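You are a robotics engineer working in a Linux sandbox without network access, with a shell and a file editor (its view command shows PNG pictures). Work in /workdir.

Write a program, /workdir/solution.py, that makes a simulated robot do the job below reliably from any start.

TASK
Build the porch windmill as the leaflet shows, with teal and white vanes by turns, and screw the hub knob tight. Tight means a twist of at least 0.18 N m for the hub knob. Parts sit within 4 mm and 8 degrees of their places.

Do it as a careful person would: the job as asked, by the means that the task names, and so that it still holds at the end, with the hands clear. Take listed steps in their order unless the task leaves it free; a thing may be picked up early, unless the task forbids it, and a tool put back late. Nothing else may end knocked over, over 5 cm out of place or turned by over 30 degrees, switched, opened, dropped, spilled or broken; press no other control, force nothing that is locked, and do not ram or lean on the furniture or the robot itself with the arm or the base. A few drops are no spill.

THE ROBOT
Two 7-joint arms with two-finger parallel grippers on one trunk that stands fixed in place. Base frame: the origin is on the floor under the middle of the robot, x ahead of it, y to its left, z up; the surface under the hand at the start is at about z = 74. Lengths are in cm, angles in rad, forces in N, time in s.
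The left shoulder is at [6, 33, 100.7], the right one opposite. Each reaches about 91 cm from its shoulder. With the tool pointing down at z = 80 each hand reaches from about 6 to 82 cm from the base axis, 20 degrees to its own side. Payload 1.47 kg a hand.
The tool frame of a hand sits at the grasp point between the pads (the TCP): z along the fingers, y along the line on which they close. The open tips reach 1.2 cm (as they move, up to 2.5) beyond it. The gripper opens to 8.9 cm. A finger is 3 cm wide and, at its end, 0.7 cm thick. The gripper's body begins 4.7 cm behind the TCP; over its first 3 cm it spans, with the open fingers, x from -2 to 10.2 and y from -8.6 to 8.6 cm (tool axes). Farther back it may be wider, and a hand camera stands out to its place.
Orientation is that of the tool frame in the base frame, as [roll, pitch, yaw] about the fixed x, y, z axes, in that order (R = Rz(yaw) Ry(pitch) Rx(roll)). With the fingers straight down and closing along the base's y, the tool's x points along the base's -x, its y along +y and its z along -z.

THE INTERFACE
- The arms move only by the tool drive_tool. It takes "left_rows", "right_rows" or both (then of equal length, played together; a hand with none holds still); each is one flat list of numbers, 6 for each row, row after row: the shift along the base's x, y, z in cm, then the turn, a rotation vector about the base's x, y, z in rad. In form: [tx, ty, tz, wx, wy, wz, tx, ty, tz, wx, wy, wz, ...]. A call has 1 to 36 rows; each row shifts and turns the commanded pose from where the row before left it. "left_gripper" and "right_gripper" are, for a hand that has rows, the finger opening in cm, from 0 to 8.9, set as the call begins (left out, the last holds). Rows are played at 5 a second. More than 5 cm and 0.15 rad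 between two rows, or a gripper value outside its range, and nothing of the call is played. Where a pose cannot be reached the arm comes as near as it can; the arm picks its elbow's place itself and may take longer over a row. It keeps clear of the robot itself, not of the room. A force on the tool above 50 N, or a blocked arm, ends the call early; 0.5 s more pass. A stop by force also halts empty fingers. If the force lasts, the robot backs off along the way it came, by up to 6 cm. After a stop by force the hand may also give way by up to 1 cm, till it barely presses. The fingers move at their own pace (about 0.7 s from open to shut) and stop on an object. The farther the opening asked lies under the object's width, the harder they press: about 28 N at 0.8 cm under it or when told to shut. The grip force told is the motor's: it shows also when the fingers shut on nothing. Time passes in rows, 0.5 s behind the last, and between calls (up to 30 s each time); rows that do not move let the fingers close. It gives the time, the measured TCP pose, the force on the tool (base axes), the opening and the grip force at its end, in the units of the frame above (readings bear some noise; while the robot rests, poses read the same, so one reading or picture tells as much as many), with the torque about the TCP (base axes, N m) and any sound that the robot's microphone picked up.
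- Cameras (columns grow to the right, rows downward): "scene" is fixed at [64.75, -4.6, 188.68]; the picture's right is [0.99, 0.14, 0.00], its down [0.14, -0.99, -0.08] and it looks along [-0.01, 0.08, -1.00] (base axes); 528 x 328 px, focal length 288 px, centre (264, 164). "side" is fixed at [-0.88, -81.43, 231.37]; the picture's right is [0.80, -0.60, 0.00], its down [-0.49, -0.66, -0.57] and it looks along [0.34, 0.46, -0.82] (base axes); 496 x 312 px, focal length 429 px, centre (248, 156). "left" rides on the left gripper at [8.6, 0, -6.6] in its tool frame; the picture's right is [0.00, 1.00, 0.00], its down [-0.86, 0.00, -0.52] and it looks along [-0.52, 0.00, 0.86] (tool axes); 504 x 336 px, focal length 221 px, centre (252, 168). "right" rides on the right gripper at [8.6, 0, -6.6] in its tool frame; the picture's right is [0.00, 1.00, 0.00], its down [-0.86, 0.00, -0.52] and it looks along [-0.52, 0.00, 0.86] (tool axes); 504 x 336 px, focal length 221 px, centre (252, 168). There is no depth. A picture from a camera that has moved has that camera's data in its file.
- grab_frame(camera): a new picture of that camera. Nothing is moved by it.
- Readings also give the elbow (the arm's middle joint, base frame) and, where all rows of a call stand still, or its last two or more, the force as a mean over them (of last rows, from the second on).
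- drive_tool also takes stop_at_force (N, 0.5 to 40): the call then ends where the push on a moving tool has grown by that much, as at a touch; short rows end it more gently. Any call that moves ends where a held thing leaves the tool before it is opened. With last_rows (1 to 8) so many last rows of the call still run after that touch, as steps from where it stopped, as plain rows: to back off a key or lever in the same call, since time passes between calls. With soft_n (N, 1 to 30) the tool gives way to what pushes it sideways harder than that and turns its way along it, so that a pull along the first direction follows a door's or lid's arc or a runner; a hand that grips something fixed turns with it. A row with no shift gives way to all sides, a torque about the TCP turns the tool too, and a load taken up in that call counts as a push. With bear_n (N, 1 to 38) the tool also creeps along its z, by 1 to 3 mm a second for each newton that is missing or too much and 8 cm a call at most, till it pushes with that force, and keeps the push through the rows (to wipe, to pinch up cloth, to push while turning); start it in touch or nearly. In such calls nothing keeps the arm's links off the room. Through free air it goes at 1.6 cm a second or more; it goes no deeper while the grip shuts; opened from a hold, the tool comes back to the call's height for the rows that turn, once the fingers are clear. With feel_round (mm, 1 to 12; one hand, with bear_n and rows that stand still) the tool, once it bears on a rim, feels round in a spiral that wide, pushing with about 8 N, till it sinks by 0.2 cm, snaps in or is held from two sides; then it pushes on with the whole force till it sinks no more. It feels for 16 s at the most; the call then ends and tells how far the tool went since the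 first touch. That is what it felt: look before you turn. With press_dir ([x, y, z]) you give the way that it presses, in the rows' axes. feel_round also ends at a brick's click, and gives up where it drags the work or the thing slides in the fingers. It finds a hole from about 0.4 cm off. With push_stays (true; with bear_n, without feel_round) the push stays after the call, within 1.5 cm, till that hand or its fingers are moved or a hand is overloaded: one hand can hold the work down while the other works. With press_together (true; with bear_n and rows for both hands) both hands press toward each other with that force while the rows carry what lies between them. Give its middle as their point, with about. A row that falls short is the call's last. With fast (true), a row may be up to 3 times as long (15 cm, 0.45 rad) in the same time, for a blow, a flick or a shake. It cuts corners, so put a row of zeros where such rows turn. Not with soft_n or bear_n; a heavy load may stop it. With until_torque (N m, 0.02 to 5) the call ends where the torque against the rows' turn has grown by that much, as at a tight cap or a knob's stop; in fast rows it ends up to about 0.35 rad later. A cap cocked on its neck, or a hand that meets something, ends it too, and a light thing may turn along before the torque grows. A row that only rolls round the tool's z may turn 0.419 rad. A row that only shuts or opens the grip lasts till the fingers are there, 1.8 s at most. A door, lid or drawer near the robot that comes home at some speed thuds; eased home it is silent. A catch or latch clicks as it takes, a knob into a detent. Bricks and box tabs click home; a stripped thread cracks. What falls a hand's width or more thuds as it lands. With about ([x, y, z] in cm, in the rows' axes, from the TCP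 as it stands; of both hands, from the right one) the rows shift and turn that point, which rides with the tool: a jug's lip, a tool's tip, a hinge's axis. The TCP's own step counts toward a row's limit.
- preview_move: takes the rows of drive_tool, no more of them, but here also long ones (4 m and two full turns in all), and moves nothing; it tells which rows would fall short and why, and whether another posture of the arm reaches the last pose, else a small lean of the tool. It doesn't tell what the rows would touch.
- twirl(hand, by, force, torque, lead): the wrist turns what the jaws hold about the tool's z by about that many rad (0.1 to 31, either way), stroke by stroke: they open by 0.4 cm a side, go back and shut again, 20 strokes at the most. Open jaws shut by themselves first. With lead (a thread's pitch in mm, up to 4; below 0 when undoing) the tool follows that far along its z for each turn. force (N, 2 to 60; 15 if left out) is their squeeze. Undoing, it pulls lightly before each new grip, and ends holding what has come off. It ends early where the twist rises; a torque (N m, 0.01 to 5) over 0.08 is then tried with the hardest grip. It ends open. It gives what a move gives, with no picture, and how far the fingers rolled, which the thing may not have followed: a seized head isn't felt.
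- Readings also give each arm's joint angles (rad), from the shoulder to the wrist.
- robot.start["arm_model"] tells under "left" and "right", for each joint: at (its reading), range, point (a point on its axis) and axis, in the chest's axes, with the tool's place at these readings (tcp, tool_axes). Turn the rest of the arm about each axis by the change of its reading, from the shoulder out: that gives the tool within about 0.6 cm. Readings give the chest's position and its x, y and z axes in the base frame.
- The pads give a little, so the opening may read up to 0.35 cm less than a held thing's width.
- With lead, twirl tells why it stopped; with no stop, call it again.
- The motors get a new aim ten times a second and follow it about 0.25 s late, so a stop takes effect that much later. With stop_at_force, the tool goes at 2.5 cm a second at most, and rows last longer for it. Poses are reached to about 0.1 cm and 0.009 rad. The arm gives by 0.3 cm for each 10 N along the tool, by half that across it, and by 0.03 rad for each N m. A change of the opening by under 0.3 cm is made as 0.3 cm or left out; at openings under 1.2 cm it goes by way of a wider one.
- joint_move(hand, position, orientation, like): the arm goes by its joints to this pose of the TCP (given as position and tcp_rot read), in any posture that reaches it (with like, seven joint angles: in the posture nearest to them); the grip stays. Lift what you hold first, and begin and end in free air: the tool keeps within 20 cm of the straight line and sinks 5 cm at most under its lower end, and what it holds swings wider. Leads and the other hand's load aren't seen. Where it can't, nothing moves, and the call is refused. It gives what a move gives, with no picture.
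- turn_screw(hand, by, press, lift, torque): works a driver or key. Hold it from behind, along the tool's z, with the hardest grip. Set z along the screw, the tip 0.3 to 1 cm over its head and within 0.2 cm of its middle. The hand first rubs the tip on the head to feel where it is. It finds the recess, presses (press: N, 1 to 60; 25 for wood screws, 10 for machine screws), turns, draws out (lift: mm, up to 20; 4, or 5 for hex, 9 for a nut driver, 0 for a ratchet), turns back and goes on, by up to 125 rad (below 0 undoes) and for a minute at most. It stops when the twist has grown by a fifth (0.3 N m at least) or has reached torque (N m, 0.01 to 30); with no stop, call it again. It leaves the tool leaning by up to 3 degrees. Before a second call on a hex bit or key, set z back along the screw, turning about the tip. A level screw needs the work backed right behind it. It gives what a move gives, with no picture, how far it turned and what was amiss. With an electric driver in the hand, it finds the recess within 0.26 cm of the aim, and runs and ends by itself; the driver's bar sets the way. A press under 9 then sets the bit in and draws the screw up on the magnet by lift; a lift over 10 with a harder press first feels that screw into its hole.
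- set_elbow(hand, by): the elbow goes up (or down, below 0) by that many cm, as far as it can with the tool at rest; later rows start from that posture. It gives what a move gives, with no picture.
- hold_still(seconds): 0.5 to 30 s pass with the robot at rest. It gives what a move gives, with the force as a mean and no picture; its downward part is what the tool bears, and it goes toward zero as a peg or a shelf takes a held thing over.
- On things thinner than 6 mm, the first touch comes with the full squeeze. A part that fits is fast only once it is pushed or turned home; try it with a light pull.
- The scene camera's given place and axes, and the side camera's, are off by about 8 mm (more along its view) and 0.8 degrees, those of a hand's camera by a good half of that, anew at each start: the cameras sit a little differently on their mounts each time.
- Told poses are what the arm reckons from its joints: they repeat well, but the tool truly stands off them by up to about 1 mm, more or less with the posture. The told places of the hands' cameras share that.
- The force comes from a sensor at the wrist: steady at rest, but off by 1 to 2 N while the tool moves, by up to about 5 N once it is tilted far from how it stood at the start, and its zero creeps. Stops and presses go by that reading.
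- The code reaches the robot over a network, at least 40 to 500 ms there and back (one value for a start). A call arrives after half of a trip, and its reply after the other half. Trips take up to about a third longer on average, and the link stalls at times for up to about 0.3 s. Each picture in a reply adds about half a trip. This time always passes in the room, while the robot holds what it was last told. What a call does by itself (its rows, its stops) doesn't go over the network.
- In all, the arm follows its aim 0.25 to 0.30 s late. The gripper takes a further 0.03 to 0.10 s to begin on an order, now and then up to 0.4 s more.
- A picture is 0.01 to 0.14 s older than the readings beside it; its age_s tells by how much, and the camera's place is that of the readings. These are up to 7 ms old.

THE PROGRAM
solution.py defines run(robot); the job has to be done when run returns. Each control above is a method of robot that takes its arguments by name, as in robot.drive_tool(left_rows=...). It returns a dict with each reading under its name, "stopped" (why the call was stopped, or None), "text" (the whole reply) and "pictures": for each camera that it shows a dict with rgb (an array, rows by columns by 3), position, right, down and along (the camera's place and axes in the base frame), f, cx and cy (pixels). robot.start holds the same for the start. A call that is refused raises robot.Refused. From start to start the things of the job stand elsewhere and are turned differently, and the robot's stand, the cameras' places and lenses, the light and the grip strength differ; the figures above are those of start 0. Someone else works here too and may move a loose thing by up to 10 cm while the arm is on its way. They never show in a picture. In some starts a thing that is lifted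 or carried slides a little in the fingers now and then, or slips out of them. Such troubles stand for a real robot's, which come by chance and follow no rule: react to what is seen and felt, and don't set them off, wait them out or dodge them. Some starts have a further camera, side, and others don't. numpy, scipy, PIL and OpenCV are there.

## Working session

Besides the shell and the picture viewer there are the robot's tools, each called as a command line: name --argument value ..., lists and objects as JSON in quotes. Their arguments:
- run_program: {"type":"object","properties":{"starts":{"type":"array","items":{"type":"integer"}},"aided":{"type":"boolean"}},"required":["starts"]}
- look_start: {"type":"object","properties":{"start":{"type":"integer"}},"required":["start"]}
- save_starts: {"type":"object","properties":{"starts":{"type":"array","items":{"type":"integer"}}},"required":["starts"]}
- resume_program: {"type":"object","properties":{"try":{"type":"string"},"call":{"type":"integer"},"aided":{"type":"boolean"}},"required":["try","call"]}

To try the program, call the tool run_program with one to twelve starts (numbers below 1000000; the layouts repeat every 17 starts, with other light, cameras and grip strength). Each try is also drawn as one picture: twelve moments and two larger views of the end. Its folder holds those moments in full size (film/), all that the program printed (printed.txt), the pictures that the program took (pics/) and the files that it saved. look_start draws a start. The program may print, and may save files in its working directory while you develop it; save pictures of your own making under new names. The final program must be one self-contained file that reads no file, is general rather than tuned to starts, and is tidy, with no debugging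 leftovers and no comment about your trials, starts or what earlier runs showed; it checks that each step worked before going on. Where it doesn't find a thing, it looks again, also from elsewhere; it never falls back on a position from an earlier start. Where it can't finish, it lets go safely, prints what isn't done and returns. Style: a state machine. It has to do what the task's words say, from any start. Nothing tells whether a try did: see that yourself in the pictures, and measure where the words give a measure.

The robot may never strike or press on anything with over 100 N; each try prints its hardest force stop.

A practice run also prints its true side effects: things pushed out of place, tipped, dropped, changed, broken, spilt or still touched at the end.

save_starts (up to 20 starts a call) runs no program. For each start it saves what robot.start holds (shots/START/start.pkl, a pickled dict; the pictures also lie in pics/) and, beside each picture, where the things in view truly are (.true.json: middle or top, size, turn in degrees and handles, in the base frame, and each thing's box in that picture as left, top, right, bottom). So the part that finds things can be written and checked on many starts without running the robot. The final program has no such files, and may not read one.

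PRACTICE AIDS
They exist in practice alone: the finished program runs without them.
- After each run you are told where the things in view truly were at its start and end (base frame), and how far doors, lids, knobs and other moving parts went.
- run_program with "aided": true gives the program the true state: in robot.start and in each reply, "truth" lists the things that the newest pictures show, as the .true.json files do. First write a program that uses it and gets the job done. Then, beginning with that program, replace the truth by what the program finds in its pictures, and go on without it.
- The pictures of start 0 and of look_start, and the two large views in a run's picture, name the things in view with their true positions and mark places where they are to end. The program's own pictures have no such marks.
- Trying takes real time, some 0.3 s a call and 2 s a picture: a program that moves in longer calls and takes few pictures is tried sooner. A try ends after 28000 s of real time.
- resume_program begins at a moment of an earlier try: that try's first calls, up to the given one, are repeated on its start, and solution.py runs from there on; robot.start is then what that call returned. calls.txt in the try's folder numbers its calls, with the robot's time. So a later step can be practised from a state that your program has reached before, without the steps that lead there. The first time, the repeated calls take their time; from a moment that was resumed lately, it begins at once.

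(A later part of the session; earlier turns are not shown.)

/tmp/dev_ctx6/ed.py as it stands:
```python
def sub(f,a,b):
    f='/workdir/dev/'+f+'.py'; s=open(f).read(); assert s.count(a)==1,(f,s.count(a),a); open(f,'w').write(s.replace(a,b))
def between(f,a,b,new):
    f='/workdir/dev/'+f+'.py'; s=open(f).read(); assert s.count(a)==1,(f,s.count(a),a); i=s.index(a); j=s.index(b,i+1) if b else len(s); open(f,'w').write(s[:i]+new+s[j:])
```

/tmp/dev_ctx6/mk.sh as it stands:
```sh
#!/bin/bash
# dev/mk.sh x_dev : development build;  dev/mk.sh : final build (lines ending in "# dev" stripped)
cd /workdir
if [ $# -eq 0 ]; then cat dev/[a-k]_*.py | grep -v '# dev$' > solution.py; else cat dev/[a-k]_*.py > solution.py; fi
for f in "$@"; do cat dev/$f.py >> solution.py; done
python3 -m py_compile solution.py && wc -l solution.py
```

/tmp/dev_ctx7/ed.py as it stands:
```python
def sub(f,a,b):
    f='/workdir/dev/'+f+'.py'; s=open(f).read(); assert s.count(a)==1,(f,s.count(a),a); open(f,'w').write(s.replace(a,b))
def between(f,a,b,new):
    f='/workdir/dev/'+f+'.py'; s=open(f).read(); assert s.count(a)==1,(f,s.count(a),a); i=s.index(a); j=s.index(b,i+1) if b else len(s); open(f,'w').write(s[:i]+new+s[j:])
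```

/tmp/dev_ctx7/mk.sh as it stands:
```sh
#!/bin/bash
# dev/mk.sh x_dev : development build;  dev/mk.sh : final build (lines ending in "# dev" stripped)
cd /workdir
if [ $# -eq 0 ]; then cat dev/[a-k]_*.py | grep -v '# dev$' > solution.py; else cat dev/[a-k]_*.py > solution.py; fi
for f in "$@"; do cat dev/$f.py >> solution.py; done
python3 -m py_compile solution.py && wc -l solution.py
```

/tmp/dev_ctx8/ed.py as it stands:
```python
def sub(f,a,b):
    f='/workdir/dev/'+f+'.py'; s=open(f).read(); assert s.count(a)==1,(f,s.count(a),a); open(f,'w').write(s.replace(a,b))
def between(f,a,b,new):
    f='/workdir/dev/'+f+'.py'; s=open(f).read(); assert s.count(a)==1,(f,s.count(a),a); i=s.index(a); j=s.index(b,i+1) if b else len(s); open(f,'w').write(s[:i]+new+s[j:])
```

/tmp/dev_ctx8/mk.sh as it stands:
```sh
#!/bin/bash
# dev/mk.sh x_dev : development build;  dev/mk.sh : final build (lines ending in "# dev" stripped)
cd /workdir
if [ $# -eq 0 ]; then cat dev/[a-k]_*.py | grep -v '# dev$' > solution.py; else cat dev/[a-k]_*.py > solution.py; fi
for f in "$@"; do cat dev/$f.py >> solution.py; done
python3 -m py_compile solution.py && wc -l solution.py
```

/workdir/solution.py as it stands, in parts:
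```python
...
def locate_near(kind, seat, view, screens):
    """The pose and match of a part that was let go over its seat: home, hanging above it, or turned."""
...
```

```bash
cd /workdir && cat dev/b_shape.py dev/c_view.py dev/d_kin.py
```

```text
# ---------------------------------------------------------------- shapes

BEECH, PAINT, WALNUT, RED, DARK = range(5)
# For each material, a mix of red, green and blue that is greater on the part than beside it:
# at its outline, and where a lit face meets a side wall.
OUTLINE_MIX = np.array([[1, 0, 0], [0, 0, 1], [1, 0, 0], [1, -1, 0], [-0.4, -0.6, 0]], np.float32)
CREASE_MIX = np.array([[1, 0, 0], [0, 0, 1], [1, 0, 0], [1, -1, 0], [0.6, 0.6, 0.6]], np.float32)


def arc(radius, start=0.0, end=2 * math.pi, centre=(0.0, 0.0), count=24):
    """Points along a circle; a whole circle does not repeat its first point."""
    angles = np.linspace(start, end, count, endpoint=abs(end - start) < 6.28)
    return np.array(centre) + radius * np.c_[np.cos(angles), np.sin(angles)]


def box(x0, x1, y0, y1):
    (x0, x1), (y0, y1) = sorted((x0, x1)), sorted((y0, y1))
    return np.array([[x0, y0], [x1, y0], [x1, y1], [x0, y1]], float)


def spun(outline, angle):
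    return np.asarray(outline) @ turn(angle * Z)[:2, :2].T


def raised(outline, z):
    return np.c_[outline, np.full(len(outline), z)]


def pieces(length, spacing):
    count = max(1, int(round(length / spacing)))
    return (np.arange(count) + 0.5) / count


class Shape:
    """A rigid thing made of prisms: points on its edges, its top faces, and convex solids."""

    def __init__(self):
        self.edges = np.zeros((0, 4, 3))  # point, its face's normal, the way out of that face, next face's normal
        self.stuff = np.zeros(0, int)
        self.tops = []
        self.solids = []
        self.corners = np.zeros((0, 3))

    def prism(self, outline, z0, z1, stuff, spacing, holes=(), place=np.eye(4), taper=1.0, foot=True, solid=True):
        """Outlines run anticlockwise. Without foot the prism stands on another and shows no lower edge."""
        loops = [np.asarray(outline, float)] + [np.asarray(hole, float)[::-1] for hole in holes]
        rows = []
        for loop in loops:
            low, high = raised(loop, z0), raised(loop * taper, z1)
            runs = np.roll(low, -1, 0) - low
            outs, walls = np.cross(unit(runs), Z), unit(np.cross(runs, high - low))
            for index, (run, out, wall) in enumerate(zip(runs, outs, walls)):
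                after, up = (index + 1) % len(loop), np.cross(wall, unit(run))
                for part in pieces(np.linalg.norm(run), spacing):
                    top, bottom = high[index] + part * taper * run, low[index] + part * run
                    rows += [(top, Z, out, wall), (top, wall, up, Z)]
                    rows += [(bottom, -Z, out, wall), (bottom, wall, -up, -Z)] if foot else []
                for corner, way, beside in ((index, -unit(run), index - 1), (after, unit(run), after)):
                    for part in pieces(z1 - z0, 1.5 * spacing):
                        rows.append((low[corner] + part * (high[corner] - low[corner]), wall, way, walls[beside]))
        rows = np.array(rows) @ place[:3, :3].T
        rows[:, 0] += place[:3, 3]
        self.edges = np.concatenate([self.edges, rows])
        self.stuff = np.r_[self.stuff, np.full(len(rows), stuff)]
        self.tops.append((stuff, [carry(place, raised(loop, z1)) for loop in loops]))
        self.corners = np.r_[self.corners, carry(place, np.r_[raised(loops[0], z0), raised(loops[0] * taper, z1)])]
        return self.block(loops[0] * taper, z0, z1, place) if solid else self

    def block(self, outline, z0, z1, place=np.eye(4)):
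        """Add a solid over a convex outline."""
        low = raised(outline[::max(1, len(outline) // 12)], z0)
        normals = np.r_[np.cross(unit(np.roll(low, -1, 0) - low), Z), [Z, -Z]] @ place[:3, :3].T
        points = carry(place, np.r_[low, [z1 * Z, z0 * Z]])
        self.solids.append(np.c_[normals, np.sum(normals * points, 1)])
        return self

    def hides(self, pose, eye, points, margin):
        """Which points the shape, grown by the margin, hides from the eye."""
        local = inverse(pose)
        eye, points = carry(local, eye), carry(local, points)
        hidden = np.zeros(len(points), bool)
        for planes in self.solids:
            room = planes[:, 3] + margin - planes[:, :3] @ eye
            rate = (points - eye) @ planes[:, :3].T
            meets = room / np.where(np.abs(rate) < 1e-9, 1e-9, rate)
            enters = np.where(rate <= -1e-9, meets, 0.0).max(1)
            leaves = np.where(rate > -1e-9, meets, 1.0).min(1)
            hidden |= enters < np.minimum(leaves, 1.0)
        return hidden


EIGHTH = math.pi / 4
BOARD_LEVEL, BOARD_THICKNESS, SWEEP = 75.0, 0.9, 14.3
WHEEL_TOP, HUB_TOP, HUB_RADIUS, STUD_TOP, KEYHOLE_RADIUS = 0.8, 2.6, 4.4, 7.6, 2.6


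def windows(outer, inner, half_spoke, first):
    """The eight openings between a wheel's spokes."""
    far, near = math.asin(half_spoke / outer), math.asin(half_spoke / inner)
    window = np.r_[arc(outer, far, EIGHTH - far, count=7), arc(inner, EIGHTH - near, near, count=4)]
    return [spun(window, first + k * EIGHTH) for k in range(8)]


def back_shape():
    """The wooden wheel with its slotted hub and stud; a keyhole opens along x."""
    mouth, throat = math.asin(0.4 / HUB_RADIUS), math.asin(0.4 / 0.66)
    sector = np.r_[arc(0.66, -throat, throat - 2 * math.pi, (KEYHOLE_RADIUS, 0), 11),
                   arc(HUB_RADIUS, mouth, EIGHTH - mouth, count=6)]
    shape = Shape().prism(arc(10.99, count=96), 0, WHEEL_TOP, WALNUT, 0.6, windows(9.58, 4.1, 0.61, 0), solid=False)
    shape.prism(np.concatenate([spun(sector, k * EIGHTH) for k in range(8)]), WHEEL_TOP, HUB_TOP, WALNUT, 0.3,
                foot=False, solid=False)
    return shape.block(arc(HUB_RADIUS), 0, HUB_TOP).block(arc(0.45), HUB_TOP, STUD_TOP)


def vane_shape():
    """A vane from the foot of its bulb outward along x: bulb, neck, shank and pitched blade."""
    throat = math.asin(0.355 / 0.6)
    root = np.r_[arc(0.6, throat, 2 * math.pi - throat, count=18), [[2.2, -0.355], [2.2, 0.355]]]
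    blade = [[4.4, -1.71], [11.08, -3.4], [11.59, 0], [11.08, 3.4], [4.4, 1.71]]
    shape = Shape().prism(root, 0, 1.66, BEECH, 0.18, solid=False)
    shape.block(arc(0.6), 0, 1.66).block(box(0, 2.1, -0.355, 0.355), 0, 1.66)
    shape.prism(box(2.07, 4.35, -0.635, 0.635), 0, 1.66, PAINT, 0.18)
    return shape.prism(blade, -0.4, 0, PAINT, 0.3, place=frame(turn(0.337 * X), [0, 0, 1.55]))


def hoop_shape():
    """The spoked hoop; x lies midway between two spokes."""
    shape = Shape().prism(arc(9.28, count=72), 0.8, 1.2, DARK, 0.7, windows(8.68, 3.0, 0.21, EIGHTH / 2), solid=False)
    shape.prism(arc(4.39, count=48), 0, 0.8, DARK, 0.5)
    return shape.prism(arc(1.8, count=36), 1.2, 2.4, DARK, 0.3, [arc(0.45, count=20)], foot=False)


def disc_shape():
    return Shape().prism(arc(2.9, count=72), 0, 1.0, PAINT, 0.3, [arc(0.45, count=20)])


def star_shape():
    """The star, with a point along x."""
    outline = [(1.57 if k % 2 else 2.93) * heading(k * math.pi / 5)[:2] for k in range(10)]
    shape = Shape().prism(outline, 0, 0.9, RED, 0.2, [arc(0.44, count=20)], solid=False)
    for k in range(5):
        shape.block(spun([[0, 0], outline[-1], outline[0], outline[1]], 0.4 * math.pi * k), 0, 0.9)
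    return shape


def knob_shape():
    """The knob: a collar with its bore, a twelve-sided head with a corner along x, and a bevelled top."""
    shape = Shape().prism(arc(0.8, count=24), 0, 0.75, DARK, 0.2)
    shape.prism(arc(0.42, count=24)[::-1], 0, 0.3, BEECH, 0.2, solid=False)
    shape.prism(arc(1.31, count=12), 0.75, 1.8, DARK, 0.15)
    return shape.prism(arc(1.29, count=36), 1.8, 2.12, DARK, 0.2, taper=0.83, foot=False)


FINGER_HALF, PAD_HALF, WIDE_OPEN = 1.58, 1.45, 8.9


def tip_reach(opening):
    """How far the finger tips stand beyond the TCP; their links swing them out as they shut."""
    return math.sqrt(5.5 ** 2 - (opening / 2 - 0.9) ** 2) - 3.12


def finger_length(opening):
    """How far beyond the TCP the fingers make contact."""
    return tip_reach(opening) + 0.15


def finger_blocks(opening):
    """The fingers in the tool frame, as (x half-width, y from, y to, z from, z to) on one side."""
    tip, inner = tip_reach(opening), opening / 2
    return [(PAD_HALF, inner, inner + 0.18, tip - 4.9, tip),
            (FINGER_HALF, inner + 0.18, inner + 0.7, tip - 4.7, tip - 0.08),
            (0.8, inner + 0.7, inner + 1.39, tip - 4.7, tip - 1.05),
            (1.9, inner + 0.1, inner + 2.2, tip - 7.0, tip - 4.6),
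            (1.9, inner + 0.1, inner + 3.6, tip - 10.0, tip - 6.2)]


@functools.lru_cache(64)
def finger_shape(opening):
    shape = Shape()
    for index, (half, y0, y1, z0, z1) in enumerate(finger_blocks(opening)):
        for side in (1, -1):
            outline = box(-half, half, side * y0, side * y1)
            if index < 2:
                shape.prism(outline, z1 - (3.8, 1.7)[index], z1, DARK, 0.15, foot=False, solid=False)
            shape.block(outline, z0, z1)
    return shape


# ---------------------------------------------------------------- pictures

MOUNT = squared_up(frame(np.array([Y, [-0.8559, 0, -0.5171], [-0.5171, 0, 0.8559]]).T, [8.64, 0, -6.62]))
BOARD_GREEN = np.array([85, 111, 92], np.float32)


class Camera:
    """What is learnt about a hand's camera: how it sits on its mount, and its colour cast."""

    def __init__(self):
        self.correction = np.eye(4)
        self.gains = None
        self.offsets = collections.deque(maxlen=8)


class View:
    """One picture of a hand's camera."""

    def __init__(self, picture, camera, opening, position):
        self.camera = camera
        self.opening = opening
        self.rgb = np.asarray(picture["rgb"], np.float32)[..., :3]
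        self.size = np.array(self.rgb.shape[1::-1])
        self.focal, self.centre = picture["f"], np.array([picture["cx"], picture["cy"]]) - 0.5
        axes = np.array([picture["right"], picture["down"], picture["along"]]).T
        told = squared_up(frame(axes, picture["position"]))
        # The camera's told place is smoother than the tool's reading, but stands a little off it.
        camera.offsets.append(position - (told @ inverse(MOUNT))[:3, 3])
        self.told = shifted(told, np.mean(camera.offsets, 0))
        self.tool = self.told @ inverse(MOUNT)
        self.shares = {}

    @property
    def pose(self):
        return self.told @ self.camera.correction

    def project(self, points):
        local = carry(inverse(self.pose), points)
        return local[..., :2] / np.maximum(local[..., 2:], 0.5) * self.focal + self.centre

    def shows(self, points, border=2.0, screens=(), margin=0.15):
        """Which points lie in the picture and behind neither the fingers nor the screens."""
        pixels = self.project(points)
        seen = np.all((pixels > border) & (pixels < self.size - 1 - border), 1)
        for shape, pose in [(finger_shape(round(self.opening, 1)), self.tool), *screens]:
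            seen[seen] = ~shape.hides(pose, self.pose[:3, 3], points[seen], margin)
        return seen

    def colours(self):
        """A mask for each colour, after the cast has been taken out by the board's green."""
        smooth = cv2.GaussianBlur(self.rgb, (0, 0), 0.7) + 1
        red, green, blue = smooth.transpose(2, 0, 1)
        board = (green > 1.12 * red) & (green < 1.8 * red) & (green > 1.02 * blue) & (green > 40)
        if board.mean() > (0.02 if self.camera.gains is None else 0.3):
            self.camera.gains = BOARD_GREEN / np.median(smooth[board], 0)
        smooth = smooth * (1.0 if self.camera.gains is None else self.camera.gains)
        red, green, blue = np.log(smooth).transpose(2, 0, 1)
        warm, cool, light = red - green, blue - green, np.log(smooth.max(2) / BOARD_GREEN[1])
        burnt = self.rgb.min(2) > 235
        grey = (warm > -0.12) & (warm < 0.17) & (cool > -0.26) & (cool < 0.12)
        return {"green": (warm > -0.5) & (warm <= -0.12) & (cool > -0.38) & (cool < -0.05) & ~burnt,
                "wood": (warm > 0.08) & (warm < 0.45) & (cool > -0.62) & (cool < -0.17) & ~(grey & (light > 0.3)),
                "teal": (warm < -0.55) & (cool > -0.15),
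                "red": (warm > 0.55) & (cool > -0.45),
                "pale": (grey & (light > -0.1)) | burnt,
                "dark": (np.abs(warm) < 0.16) & (cool > -0.17) & (light < -0.2) | (light < -1.3)}

    def share(self, colour):
        """How much of each pixel has a colour; blurred outlines are unmixed from what lies beside them."""
        if colour not in self.shares:
            mask = self.colours[colour].astype(np.float32)
            core, near = cv2.erode(mask, np.ones((3, 3))), cv2.dilate(mask, np.ones((5, 5)))
            inner, outer = (cv2.GaussianBlur(self.rgb * side[..., None], (0, 0), 2.0)
                            / (cv2.GaussianBlur(side, (0, 0), 2.0)[..., None] + 1e-6)
                            for side in (core + 0.05 * mask, 1.001 - near))
            mix = np.sum((self.rgb - outer) * (inner - outer), 2) / (np.sum((inner - outer) ** 2, 2) + 60)
            self.shares[colour] = np.maximum(core, near * mix.clip(0, 1))
        return self.shares[colour]

    def weights(self):
        """How much each pixel tells about the table: most in the middle, nothing behind the fingers."""
        columns, rows = np.meshgrid(*(np.linspace(0, size - 1, size // 4) for size in self.size))
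        rays = np.dstack([(np.dstack([columns, rows]) - self.centre) / self.focal, np.ones_like(rows)])
        free = self.shows(carry(self.pose, 20 * rays.reshape(-1, 3)), 0.5, margin=0.4).reshape(rows.shape)
        weights = free / np.sum(rays ** 2, 2) ** 6
        return cv2.resize(weights.astype(np.float32), tuple(self.size), interpolation=cv2.INTER_NEAREST)

    def sample(self, image, points):
        pixels = self.project(points).astype(np.float32).reshape(-1, points.shape[-2], 2)
        taken = cv2.remap(image, pixels[..., 0], pixels[..., 1], cv2.INTER_LINEAR)
        return taken.reshape(points.shape[:-1])

    def edge_offsets(self, shape, pose, reach, screens=(), colour=None, fingers=False):
        """Look across a shape's edges, reach pixels either way, for the edges in the picture.

        Gives the edge points, how each one's offset changes as it moves, the offsets and their
        strengths. With a colour, the outline of that colour's mask is sought instead.
        """
        rows = shape.edges @ pose[:3, :3].T
        points, normals, outs, besides = rows[:, 0] + pose[:3, 3], rows[:, 1], rows[:, 2], rows[:, 3]
        eye = self.pose[:3, 3]
        sight = unit(eye - points)
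        facing = np.sum(normals * sight, 1)
        outline = (facing > 0) & (np.sum(besides * sight, 1) <= 0)
        lit = (facing > 0.15) & (normals[:, 2] > 0.5)
        crease = lit & ~outline & (normals[:, 2] > besides[:, 2] + 0.3) & (np.sum(normals * besides, 1) < 0.75)
        if colour:
            used = outline & (shape.stuff != BEECH)
        elif fingers:
            used = outline
        else:
            used = crease | outline & (lit | (shape.stuff == DARK))
        index = np.nonzero(used)[0]
        if not fingers:
            index = index[self.shows(points[index], reach + 2, screens)]
        beyond = points[index] + 0.04 * outs[index]
        if colour:
            beyond = eye + 2 * (beyond + 0.04 * besides[index] - eye)
        index = index[~shape.hides(pose, eye, beyond, -0.02)]
        if len(index) < 3:
            return np.zeros((0, 3)), np.zeros((0, 3)), np.zeros(0), np.zeros(0)
        points, outs = points[index], outs[index]
        pixels = self.project(points)
        along = unit(self.project(points + 0.01 * np.cross(normals[index], outs)) - pixels)
        across = along[:, ::-1] * [1, -1]
        across *= np.sign(np.sum(across * (self.project(points + 0.01 * outs) - pixels), 1))[:, None]

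        steps = np.arange(-reach - 1, reach + 1.01, 0.5)
        profile = 0.0
        for side in (-1, 0, 1):
            grid = (pixels[:, None] + steps[:, None] * across[:, None] + side * along[:, None]).astype(np.float32)
            taken = cv2.remap(self.share(colour) if colour else self.rgb, grid[..., 0], grid[..., 1], cv2.INTER_LINEAR)
            profile = profile + taken / 3
        if colour:
            profile = 40 * profile
        else:
            mix = np.where(outline[index, None], OUTLINE_MIX[shape.stuff[index]], CREASE_MIX[shape.stuff[index]])
            profile = np.einsum("nsc,nc->ns", profile, mix)
        fall = profile[:, :-2] - profile[:, 2:]
        fall[:, 1:-1] = (fall[:, :-2] + 2 * fall[:, 1:-1] + fall[:, 2:]) / 4
        before, here, after, steps = fall[:, :-2], fall[:, 1:-1], fall[:, 2:], steps[2:-2]
        merit = np.sqrt(np.where((here >= before) & (here > after), np.maximum(here, 0), 0))
        merit *= np.exp(-0.5 * (steps / (0.8 * reach)) ** 2)
        best = np.arange(len(index)), merit.argmax(1)
        bend = np.minimum(before[best] - 2 * here[best] + after[best], -1e-6)
        offsets = steps[best[1]] + 0.5 * np.clip(0.5 * (before[best] - after[best]) / bend, -0.5, 0.5)
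        strengths = np.where(merit[best] > 0, np.clip((here[best] - 2) / 8, 0, 1), 0)

        local = carry(inverse(self.pose), points)
        slopes = np.c_[across, -np.sum(across * local[:, :2], 1) / local[:, 2]] * self.focal / local[:, 2:]
        return points, slopes @ self.pose[:3, :3].T, offsets, strengths


def twist_rows(pose, points, slopes):
    """How the offsets change as the points shift and turn with a pose, in that pose's own axes."""
    slopes = slopes @ pose[:3, :3]
    return np.c_[slopes, np.cross(carry(inverse(pose), points), slopes)]


def twisted(pose, twist):
    return pose @ frame(turn(twist[3:]), twist[:3])


def twist_between(pose, other):
    step = inverse(pose) @ other
    return np.r_[step[:3, 3], turn_vector(step[:3, :3])]


def alike(pose, other, within):
    return np.abs(twist_between(pose, other) * [1, 1, 1, 8, 8, 8]).max() < within


def trust(offsets, strengths, reach):
    return strengths / (1 + (offsets / (0.2 * reach)) ** 2) / (0.2 * reach + 0.2) ** 2


class Guess:
    """Where a thing is expected, and how far off (cm, rad) it may be along and about a pivot's axes."""

    def __init__(self, pose, spread, pivot=None):
        self.pose, self.pivot = pose, pose if pivot is None else pivot
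        self.stiffness = np.asarray(spread, float) ** -2


def robust_step(rows, offsets, strengths, reach, stiffness, pull):
    """The change that best removes the offsets, ignoring strays, against springs that pull toward a guess."""
    step = np.zeros(len(pull))
    for scale in (2.5, 1.5, 1.0):
        weighted = rows.T * trust(offsets - rows @ step, strengths, scale * reach)
        step = np.linalg.solve(weighted @ rows + np.diag(stiffness), weighted @ offsets + stiffness * pull)
    return step


def fit_pose(shape, guess, views, reaches, screens=(), colour=None, start=None):
    """Move a shape till its edges lie on the pictures' edges, sought within ever fewer pixels."""
    arm = inverse(guess.pivot) @ guess.pose
    pivot = guess.pivot if start is None else start @ inverse(arm)
    for reach in reaches:
        found = [view.edge_offsets(shape, pivot @ arm, reach, screens, colour) for view in views]
        points, slopes, offsets, strengths = (np.concatenate(column) for column in zip(*found))
        rows, pull = twist_rows(pivot, points, slopes), twist_between(pivot, guess.pivot)
        pivot = twisted(pivot, robust_step(rows, offsets, strengths, reach, guess.stiffness, pull))
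    return squared_up(pivot @ arm)


def share_on_edges(found, within):
    """The share of edge points that have an edge of the picture within so many pixels."""
    offsets, strengths = (np.concatenate([row[k] for row in found]) for k in (-2, -1))
    return float(np.sum(np.minimum(2 * strengths, 1) * (np.abs(offsets) < within)) / max(len(offsets), 30))


def agreement(shape, pose, views, screens=(), colour=None):
    found = [view.edge_offsets(shape, pose, 2, screens, colour) for view in views]
    return share_on_edges(found, 1.1 if colour else 0.8)


def find_fingers(views):
    """Set a camera roughly: shift it till its fingers' outline parts dark from light in all its pictures."""
    view = views[0]
    view.camera.correction = np.eye(4)
    light = cv2.GaussianBlur(np.log(np.max([each.rgb[..., 1] for each in views], 0).clip(15, 90)), (0, 0), 1.5)
    points, slopes = view.edge_offsets(finger_shape(round(view.opening, 2)), view.tool, 2, fingers=True)[:2]
    across, along = np.arange(-1.5, 1.51, 0.15), np.arange(-2.1, 2.11, 0.3)
    shifts = np.stack(np.meshgrid(across, across, along), -1).reshape(-1, 3)
    moved = points - (shifts @ view.told[:3, :3].T)[:, None]
    contrast = view.sample(light, moved + 0.15 * unit(slopes)) - view.sample(light, moved - 0.15 * unit(slopes))
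    view.camera.correction = frame(None, shifts[contrast.mean(1).argmax()])


def calibrate(views, shape, pose):
    """Find how the cameras sit, from their own fingers and a shape that stands level; gives its pose."""
    cameras = list({id(view.camera): view.camera for view in views}.values())
    for reach in (9, 7, 6, 5, 4, 3, 2, 2, 2):
        size = 6 + 6 * len(cameras)
        matrix = np.diag(np.r_[[0.1] * 3, 1e10, 1e10, 1.0, np.tile([4.0] * 3 + [1e4] * 3, len(cameras))])
        vector = np.zeros(size)
        for view in views:
            column = 6 + 6 * cameras.index(view.camera)
            for fingers in (True, False):
                thing = (finger_shape(round(view.opening, 2)), view.tool) if fingers else (shape, pose)
                near = min(reach, 4) if fingers else reach
                points, slopes, offsets, strengths = view.edge_offsets(*thing, near, fingers=fingers)
                rows = np.zeros((len(points), size))
                rows[:, column:column + 6] = -twist_rows(view.pose, points, slopes)
                if not fingers:
                    rows[:, :6] = twist_rows(pose, points, slopes)
                weighted = rows.T * trust(offsets, strengths, 1.5 * near)
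                matrix += weighted @ rows
                vector += weighted @ offsets
        step = np.linalg.solve(matrix, vector).reshape(-1, 6)
        pose = twisted(pose, step[0])
        for camera, twist in zip(cameras, step[1:]):
            camera.correction = twisted(camera.correction, twist)
    return pose


# ---------------------------------------------------------------- arms and hands

class Kinematics:
    """The joints of one arm: what it can reach, and in which posture."""

    def __init__(self, start, hand):
        model = start["arm_model"][hand]
        chest = squared_up(frame(np.array(start["chest axes"], float).T, start["chest position"]))
        self.at = np.array(model["at"])
        self.low, self.high = np.array(model["range"]).T
        self.points = carry(chest, model["point"])
        self.axes = unit(np.array(model["axis"]) @ chest[:3, :3].T)
        self.tool = chest @ squared_up(frame(np.array(model["tool_axes"]).T, model["tcp"]))
        self.shoulder = self.points[1]
        elbow, wrist = self.points[3], self.points[5]
        self.span = np.linalg.norm(elbow - self.shoulder) + np.linalg.norm(wrist - elbow)
        local = carry(inverse(self.tool), wrist)
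        self.wrist_back, self.wrist_aside = -local[2], math.hypot(local[0], local[1])
        self.sense = math.copysign(1.0, self.axes[0][2])
        self.roll_sense = math.copysign(1.0, self.axes[6] @ self.tool[:3, 2])

    def forward(self, joints):
        """The tool's pose, and a point and the direction of each joint's axis."""
        pose, points, axes = np.eye(4), [], []
        for point, axis, angle in zip(self.points, self.axes, joints - self.at):
            points.append(carry(pose, point))
            axes.append(pose[:3, :3] @ axis)
            rotation = turn(axis * angle)
            pose = pose @ frame(rotation, point - rotation @ point)
        return pose @ self.tool, np.array(points), np.array(axes)

    def spare_reach(self, pose):
        """How much farther the arm could stretch at this pose of the tool."""
        away = pose[:3, 3] - self.wrist_back * pose[:3, 2] - self.shoulder
        along = away @ pose[:3, 2]
        across = math.sqrt(max(away @ away - along * along, 0.0))
        return self.span - math.hypot(along, across - self.wrist_aside)

    def solve(self, pose, seed):
        """Joints that reach the pose with the elbow up and off their stops, or None."""
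        joints = np.clip(seed, self.low + 0.1, self.high - 0.1)
        upright = np.array([0, 0, 1.0, 0, 0.5, 0, 0])
        for step in range(40):
            tool, points, axes = self.forward(joints)
            error = np.r_[(pose[:3, 3] - tool[:3, 3]) / 30, turn_vector(pose[:3, :3] @ tool[:3, :3].T)]
            jacobian = np.vstack([np.cross(axes, tool[:3, 3] - points).T / 30, axes.T])
            over = joints - np.clip(joints, self.low + 0.2, self.high - 0.2)
            over[3] = min(joints[3] - 0.5, 0.0) + max(over[3], 0.0)
            weight = 1e-4 * (upright + 60.0 * (over != 0))
            pull = 1e-4 * (upright * joints + 60.0 * over)
            damping = 0.1 * (error @ error) + 2e-4
            change = np.linalg.solve(jacobian.T @ jacobian + np.diag(weight + damping), jacobian.T @ error - pull)
            joints = joints + change * min(1.0, 0.5 / (np.abs(change).max() + 1e-9))
            if np.abs(change).max() < 2e-3:
                break
        inside = np.all(joints > self.low + 0.04) and np.all(joints < self.high - 0.04)
        return joints if inside and np.abs(error).max() < 8e-3 else None

    def seed(self, pose):
        """Rough joints for a pose: the arm points toward it and the last joint makes up the turn."""
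        away = pose[:3, 3] - self.wrist_back * pose[:3, 2] - self.shoulder
        joints = np.array([self.sense * math.atan2(away[1], away[0]), 0.4, 0, 1.6, 0, 1.1, 0])
        tool = self.forward(joints)[0]
        joints[6] = self.roll_sense * math.atan2(pose[:3, 0] @ tool[:3, 1], pose[:3, 0] @ tool[:3, 0])
        return joints

    def rough_roll(self, pose):
        return self.roll_sense * self.seed(pose)[6]

    def passes(self, poses, joints):
        """Whether the arm gets through the poses from these joints without swinging its elbow far out."""
        for pose in poses:
            joints = self.solve(pose, joints) if self.spare_reach(pose) > 0.15 else None
            if joints is None or abs(joints[2]) > 1.25:
                return False
        return True

    def postures(self, pose):
        """The good postures for a pose; near the last joint's stop there is one on either side."""
        if self.spare_reach(pose) < 0.15:
            return []
        *seed, roll = self.seed(pose)
        rolls = [roll] + ([roll - math.copysign(2 * math.pi, roll)] if abs(roll) > 2.7 else [])
        found = [self.solve(pose, np.r_[seed, angle]) for angle in rolls]
        return sorted((joints for joints in found if joints is not None), key=lambda joints: abs(joints[2]))
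```

```bash
cd /workdir && python3 - <<'EOF'
import sys
sys.path.insert(0,'dev')
from ed import sub
sub('f_find','def locate_near(kind, seat, view, screens):','def locate_near(kind, seat, view, screens, enough=0.8):')
sub('f_find','        if best[1] > 0.8:\n            break\n    return best\n\n\ndef in_place','        if best[1] > enough:\n            break\n    return best\n\n\ndef in_place')
sub('i_job','pose, match = locate_near(part.kind, part.pose, view, others)','pose, match = locate_near(part.kind, part.pose, view, others, 0.6)')
sub('i_job','self.turned, self.misses = 0.0, self.misses + 1','self.turned, self.misses = 0.0, self.misses + 3')
EOF
diff -r /tmp/dev_ctx8 dev -x __pycache__; dev/mk.sh; grep -n " note(\| draw(\|# dev\|traceback\|open(\|truth\|pickle" solution.py; awk 'length>120' solution.py | wc -l
python3 - <<'EOF'
import ast,builtins,re
src=open('/workdir/solution.py').read()
t=ast.parse(src)
defined=set();used=[]
for n in ast.walk(t):
    if isinstance(n,(ast.FunctionDef,ast.ClassDef)): defined.add(n.name)
    if isinstance(n,ast.Name):
        (used.append(n.id) if isinstance(n.ctx,ast.Load) else defined.add(n.id))
    if isinstance(n,ast.arg): defined.add(n.arg)
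    if isinstance(n,ast.alias): defined.add((n.asname or n.name).split('.')[0])
    if isinstance(n,ast.ExceptHandler) and n.name: defined.add(n.name)
print('undefined',{u for u in used if u not in defined and not hasattr(builtins,u)})
print('once',[d for d in defined if len(re.findall(r'\b'+d+r'\b',src))==1])
EOF
cp solution.py /tmp/final_v2.py; python3 -c "print([(s,s%17) for s in range(210,240)])"
```

```text
diff -r -x __pycache__ /tmp/dev_ctx8/f_find.py dev/f_find.py
231c231
< def locate_near(kind, seat, view, screens):
---
> def locate_near(kind, seat, view, screens, enough=0.8):
244c244
<         if best[1] > 0.8:
---
>         if best[1] > enough:
diff -r -x __pycache__ /tmp/dev_ctx8/i_job.py dev/i_job.py
441c441
<         self.turned, self.misses = 0.0, self.misses + 1
---
>         self.turned, self.misses = 0.0, self.misses + 3
489c489
<             pose, match = locate_near(part.kind, part.pose, view, others)
---
>             pose, match = locate_near(part.kind, part.pose, view, others, 0.6)
2009 solution.py
0
undefined set()
once []
[(210, 6), (211, 7), (212, 8), (213, 9), (214, 10), (215, 11), (216, 12), (217, 13), (218, 14), (219, 15), (220, 16), (221, 0), (222, 1), (223, 2), (224, 3), (225, 4), (226, 5), (227, 6), (228, 7), (229, 8), (230, 9), (231, 10), (232, 11), (233, 12), (234, 13), (235, 14), (236, 15), (237, 16), (238, 0), (239, 1)]
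```

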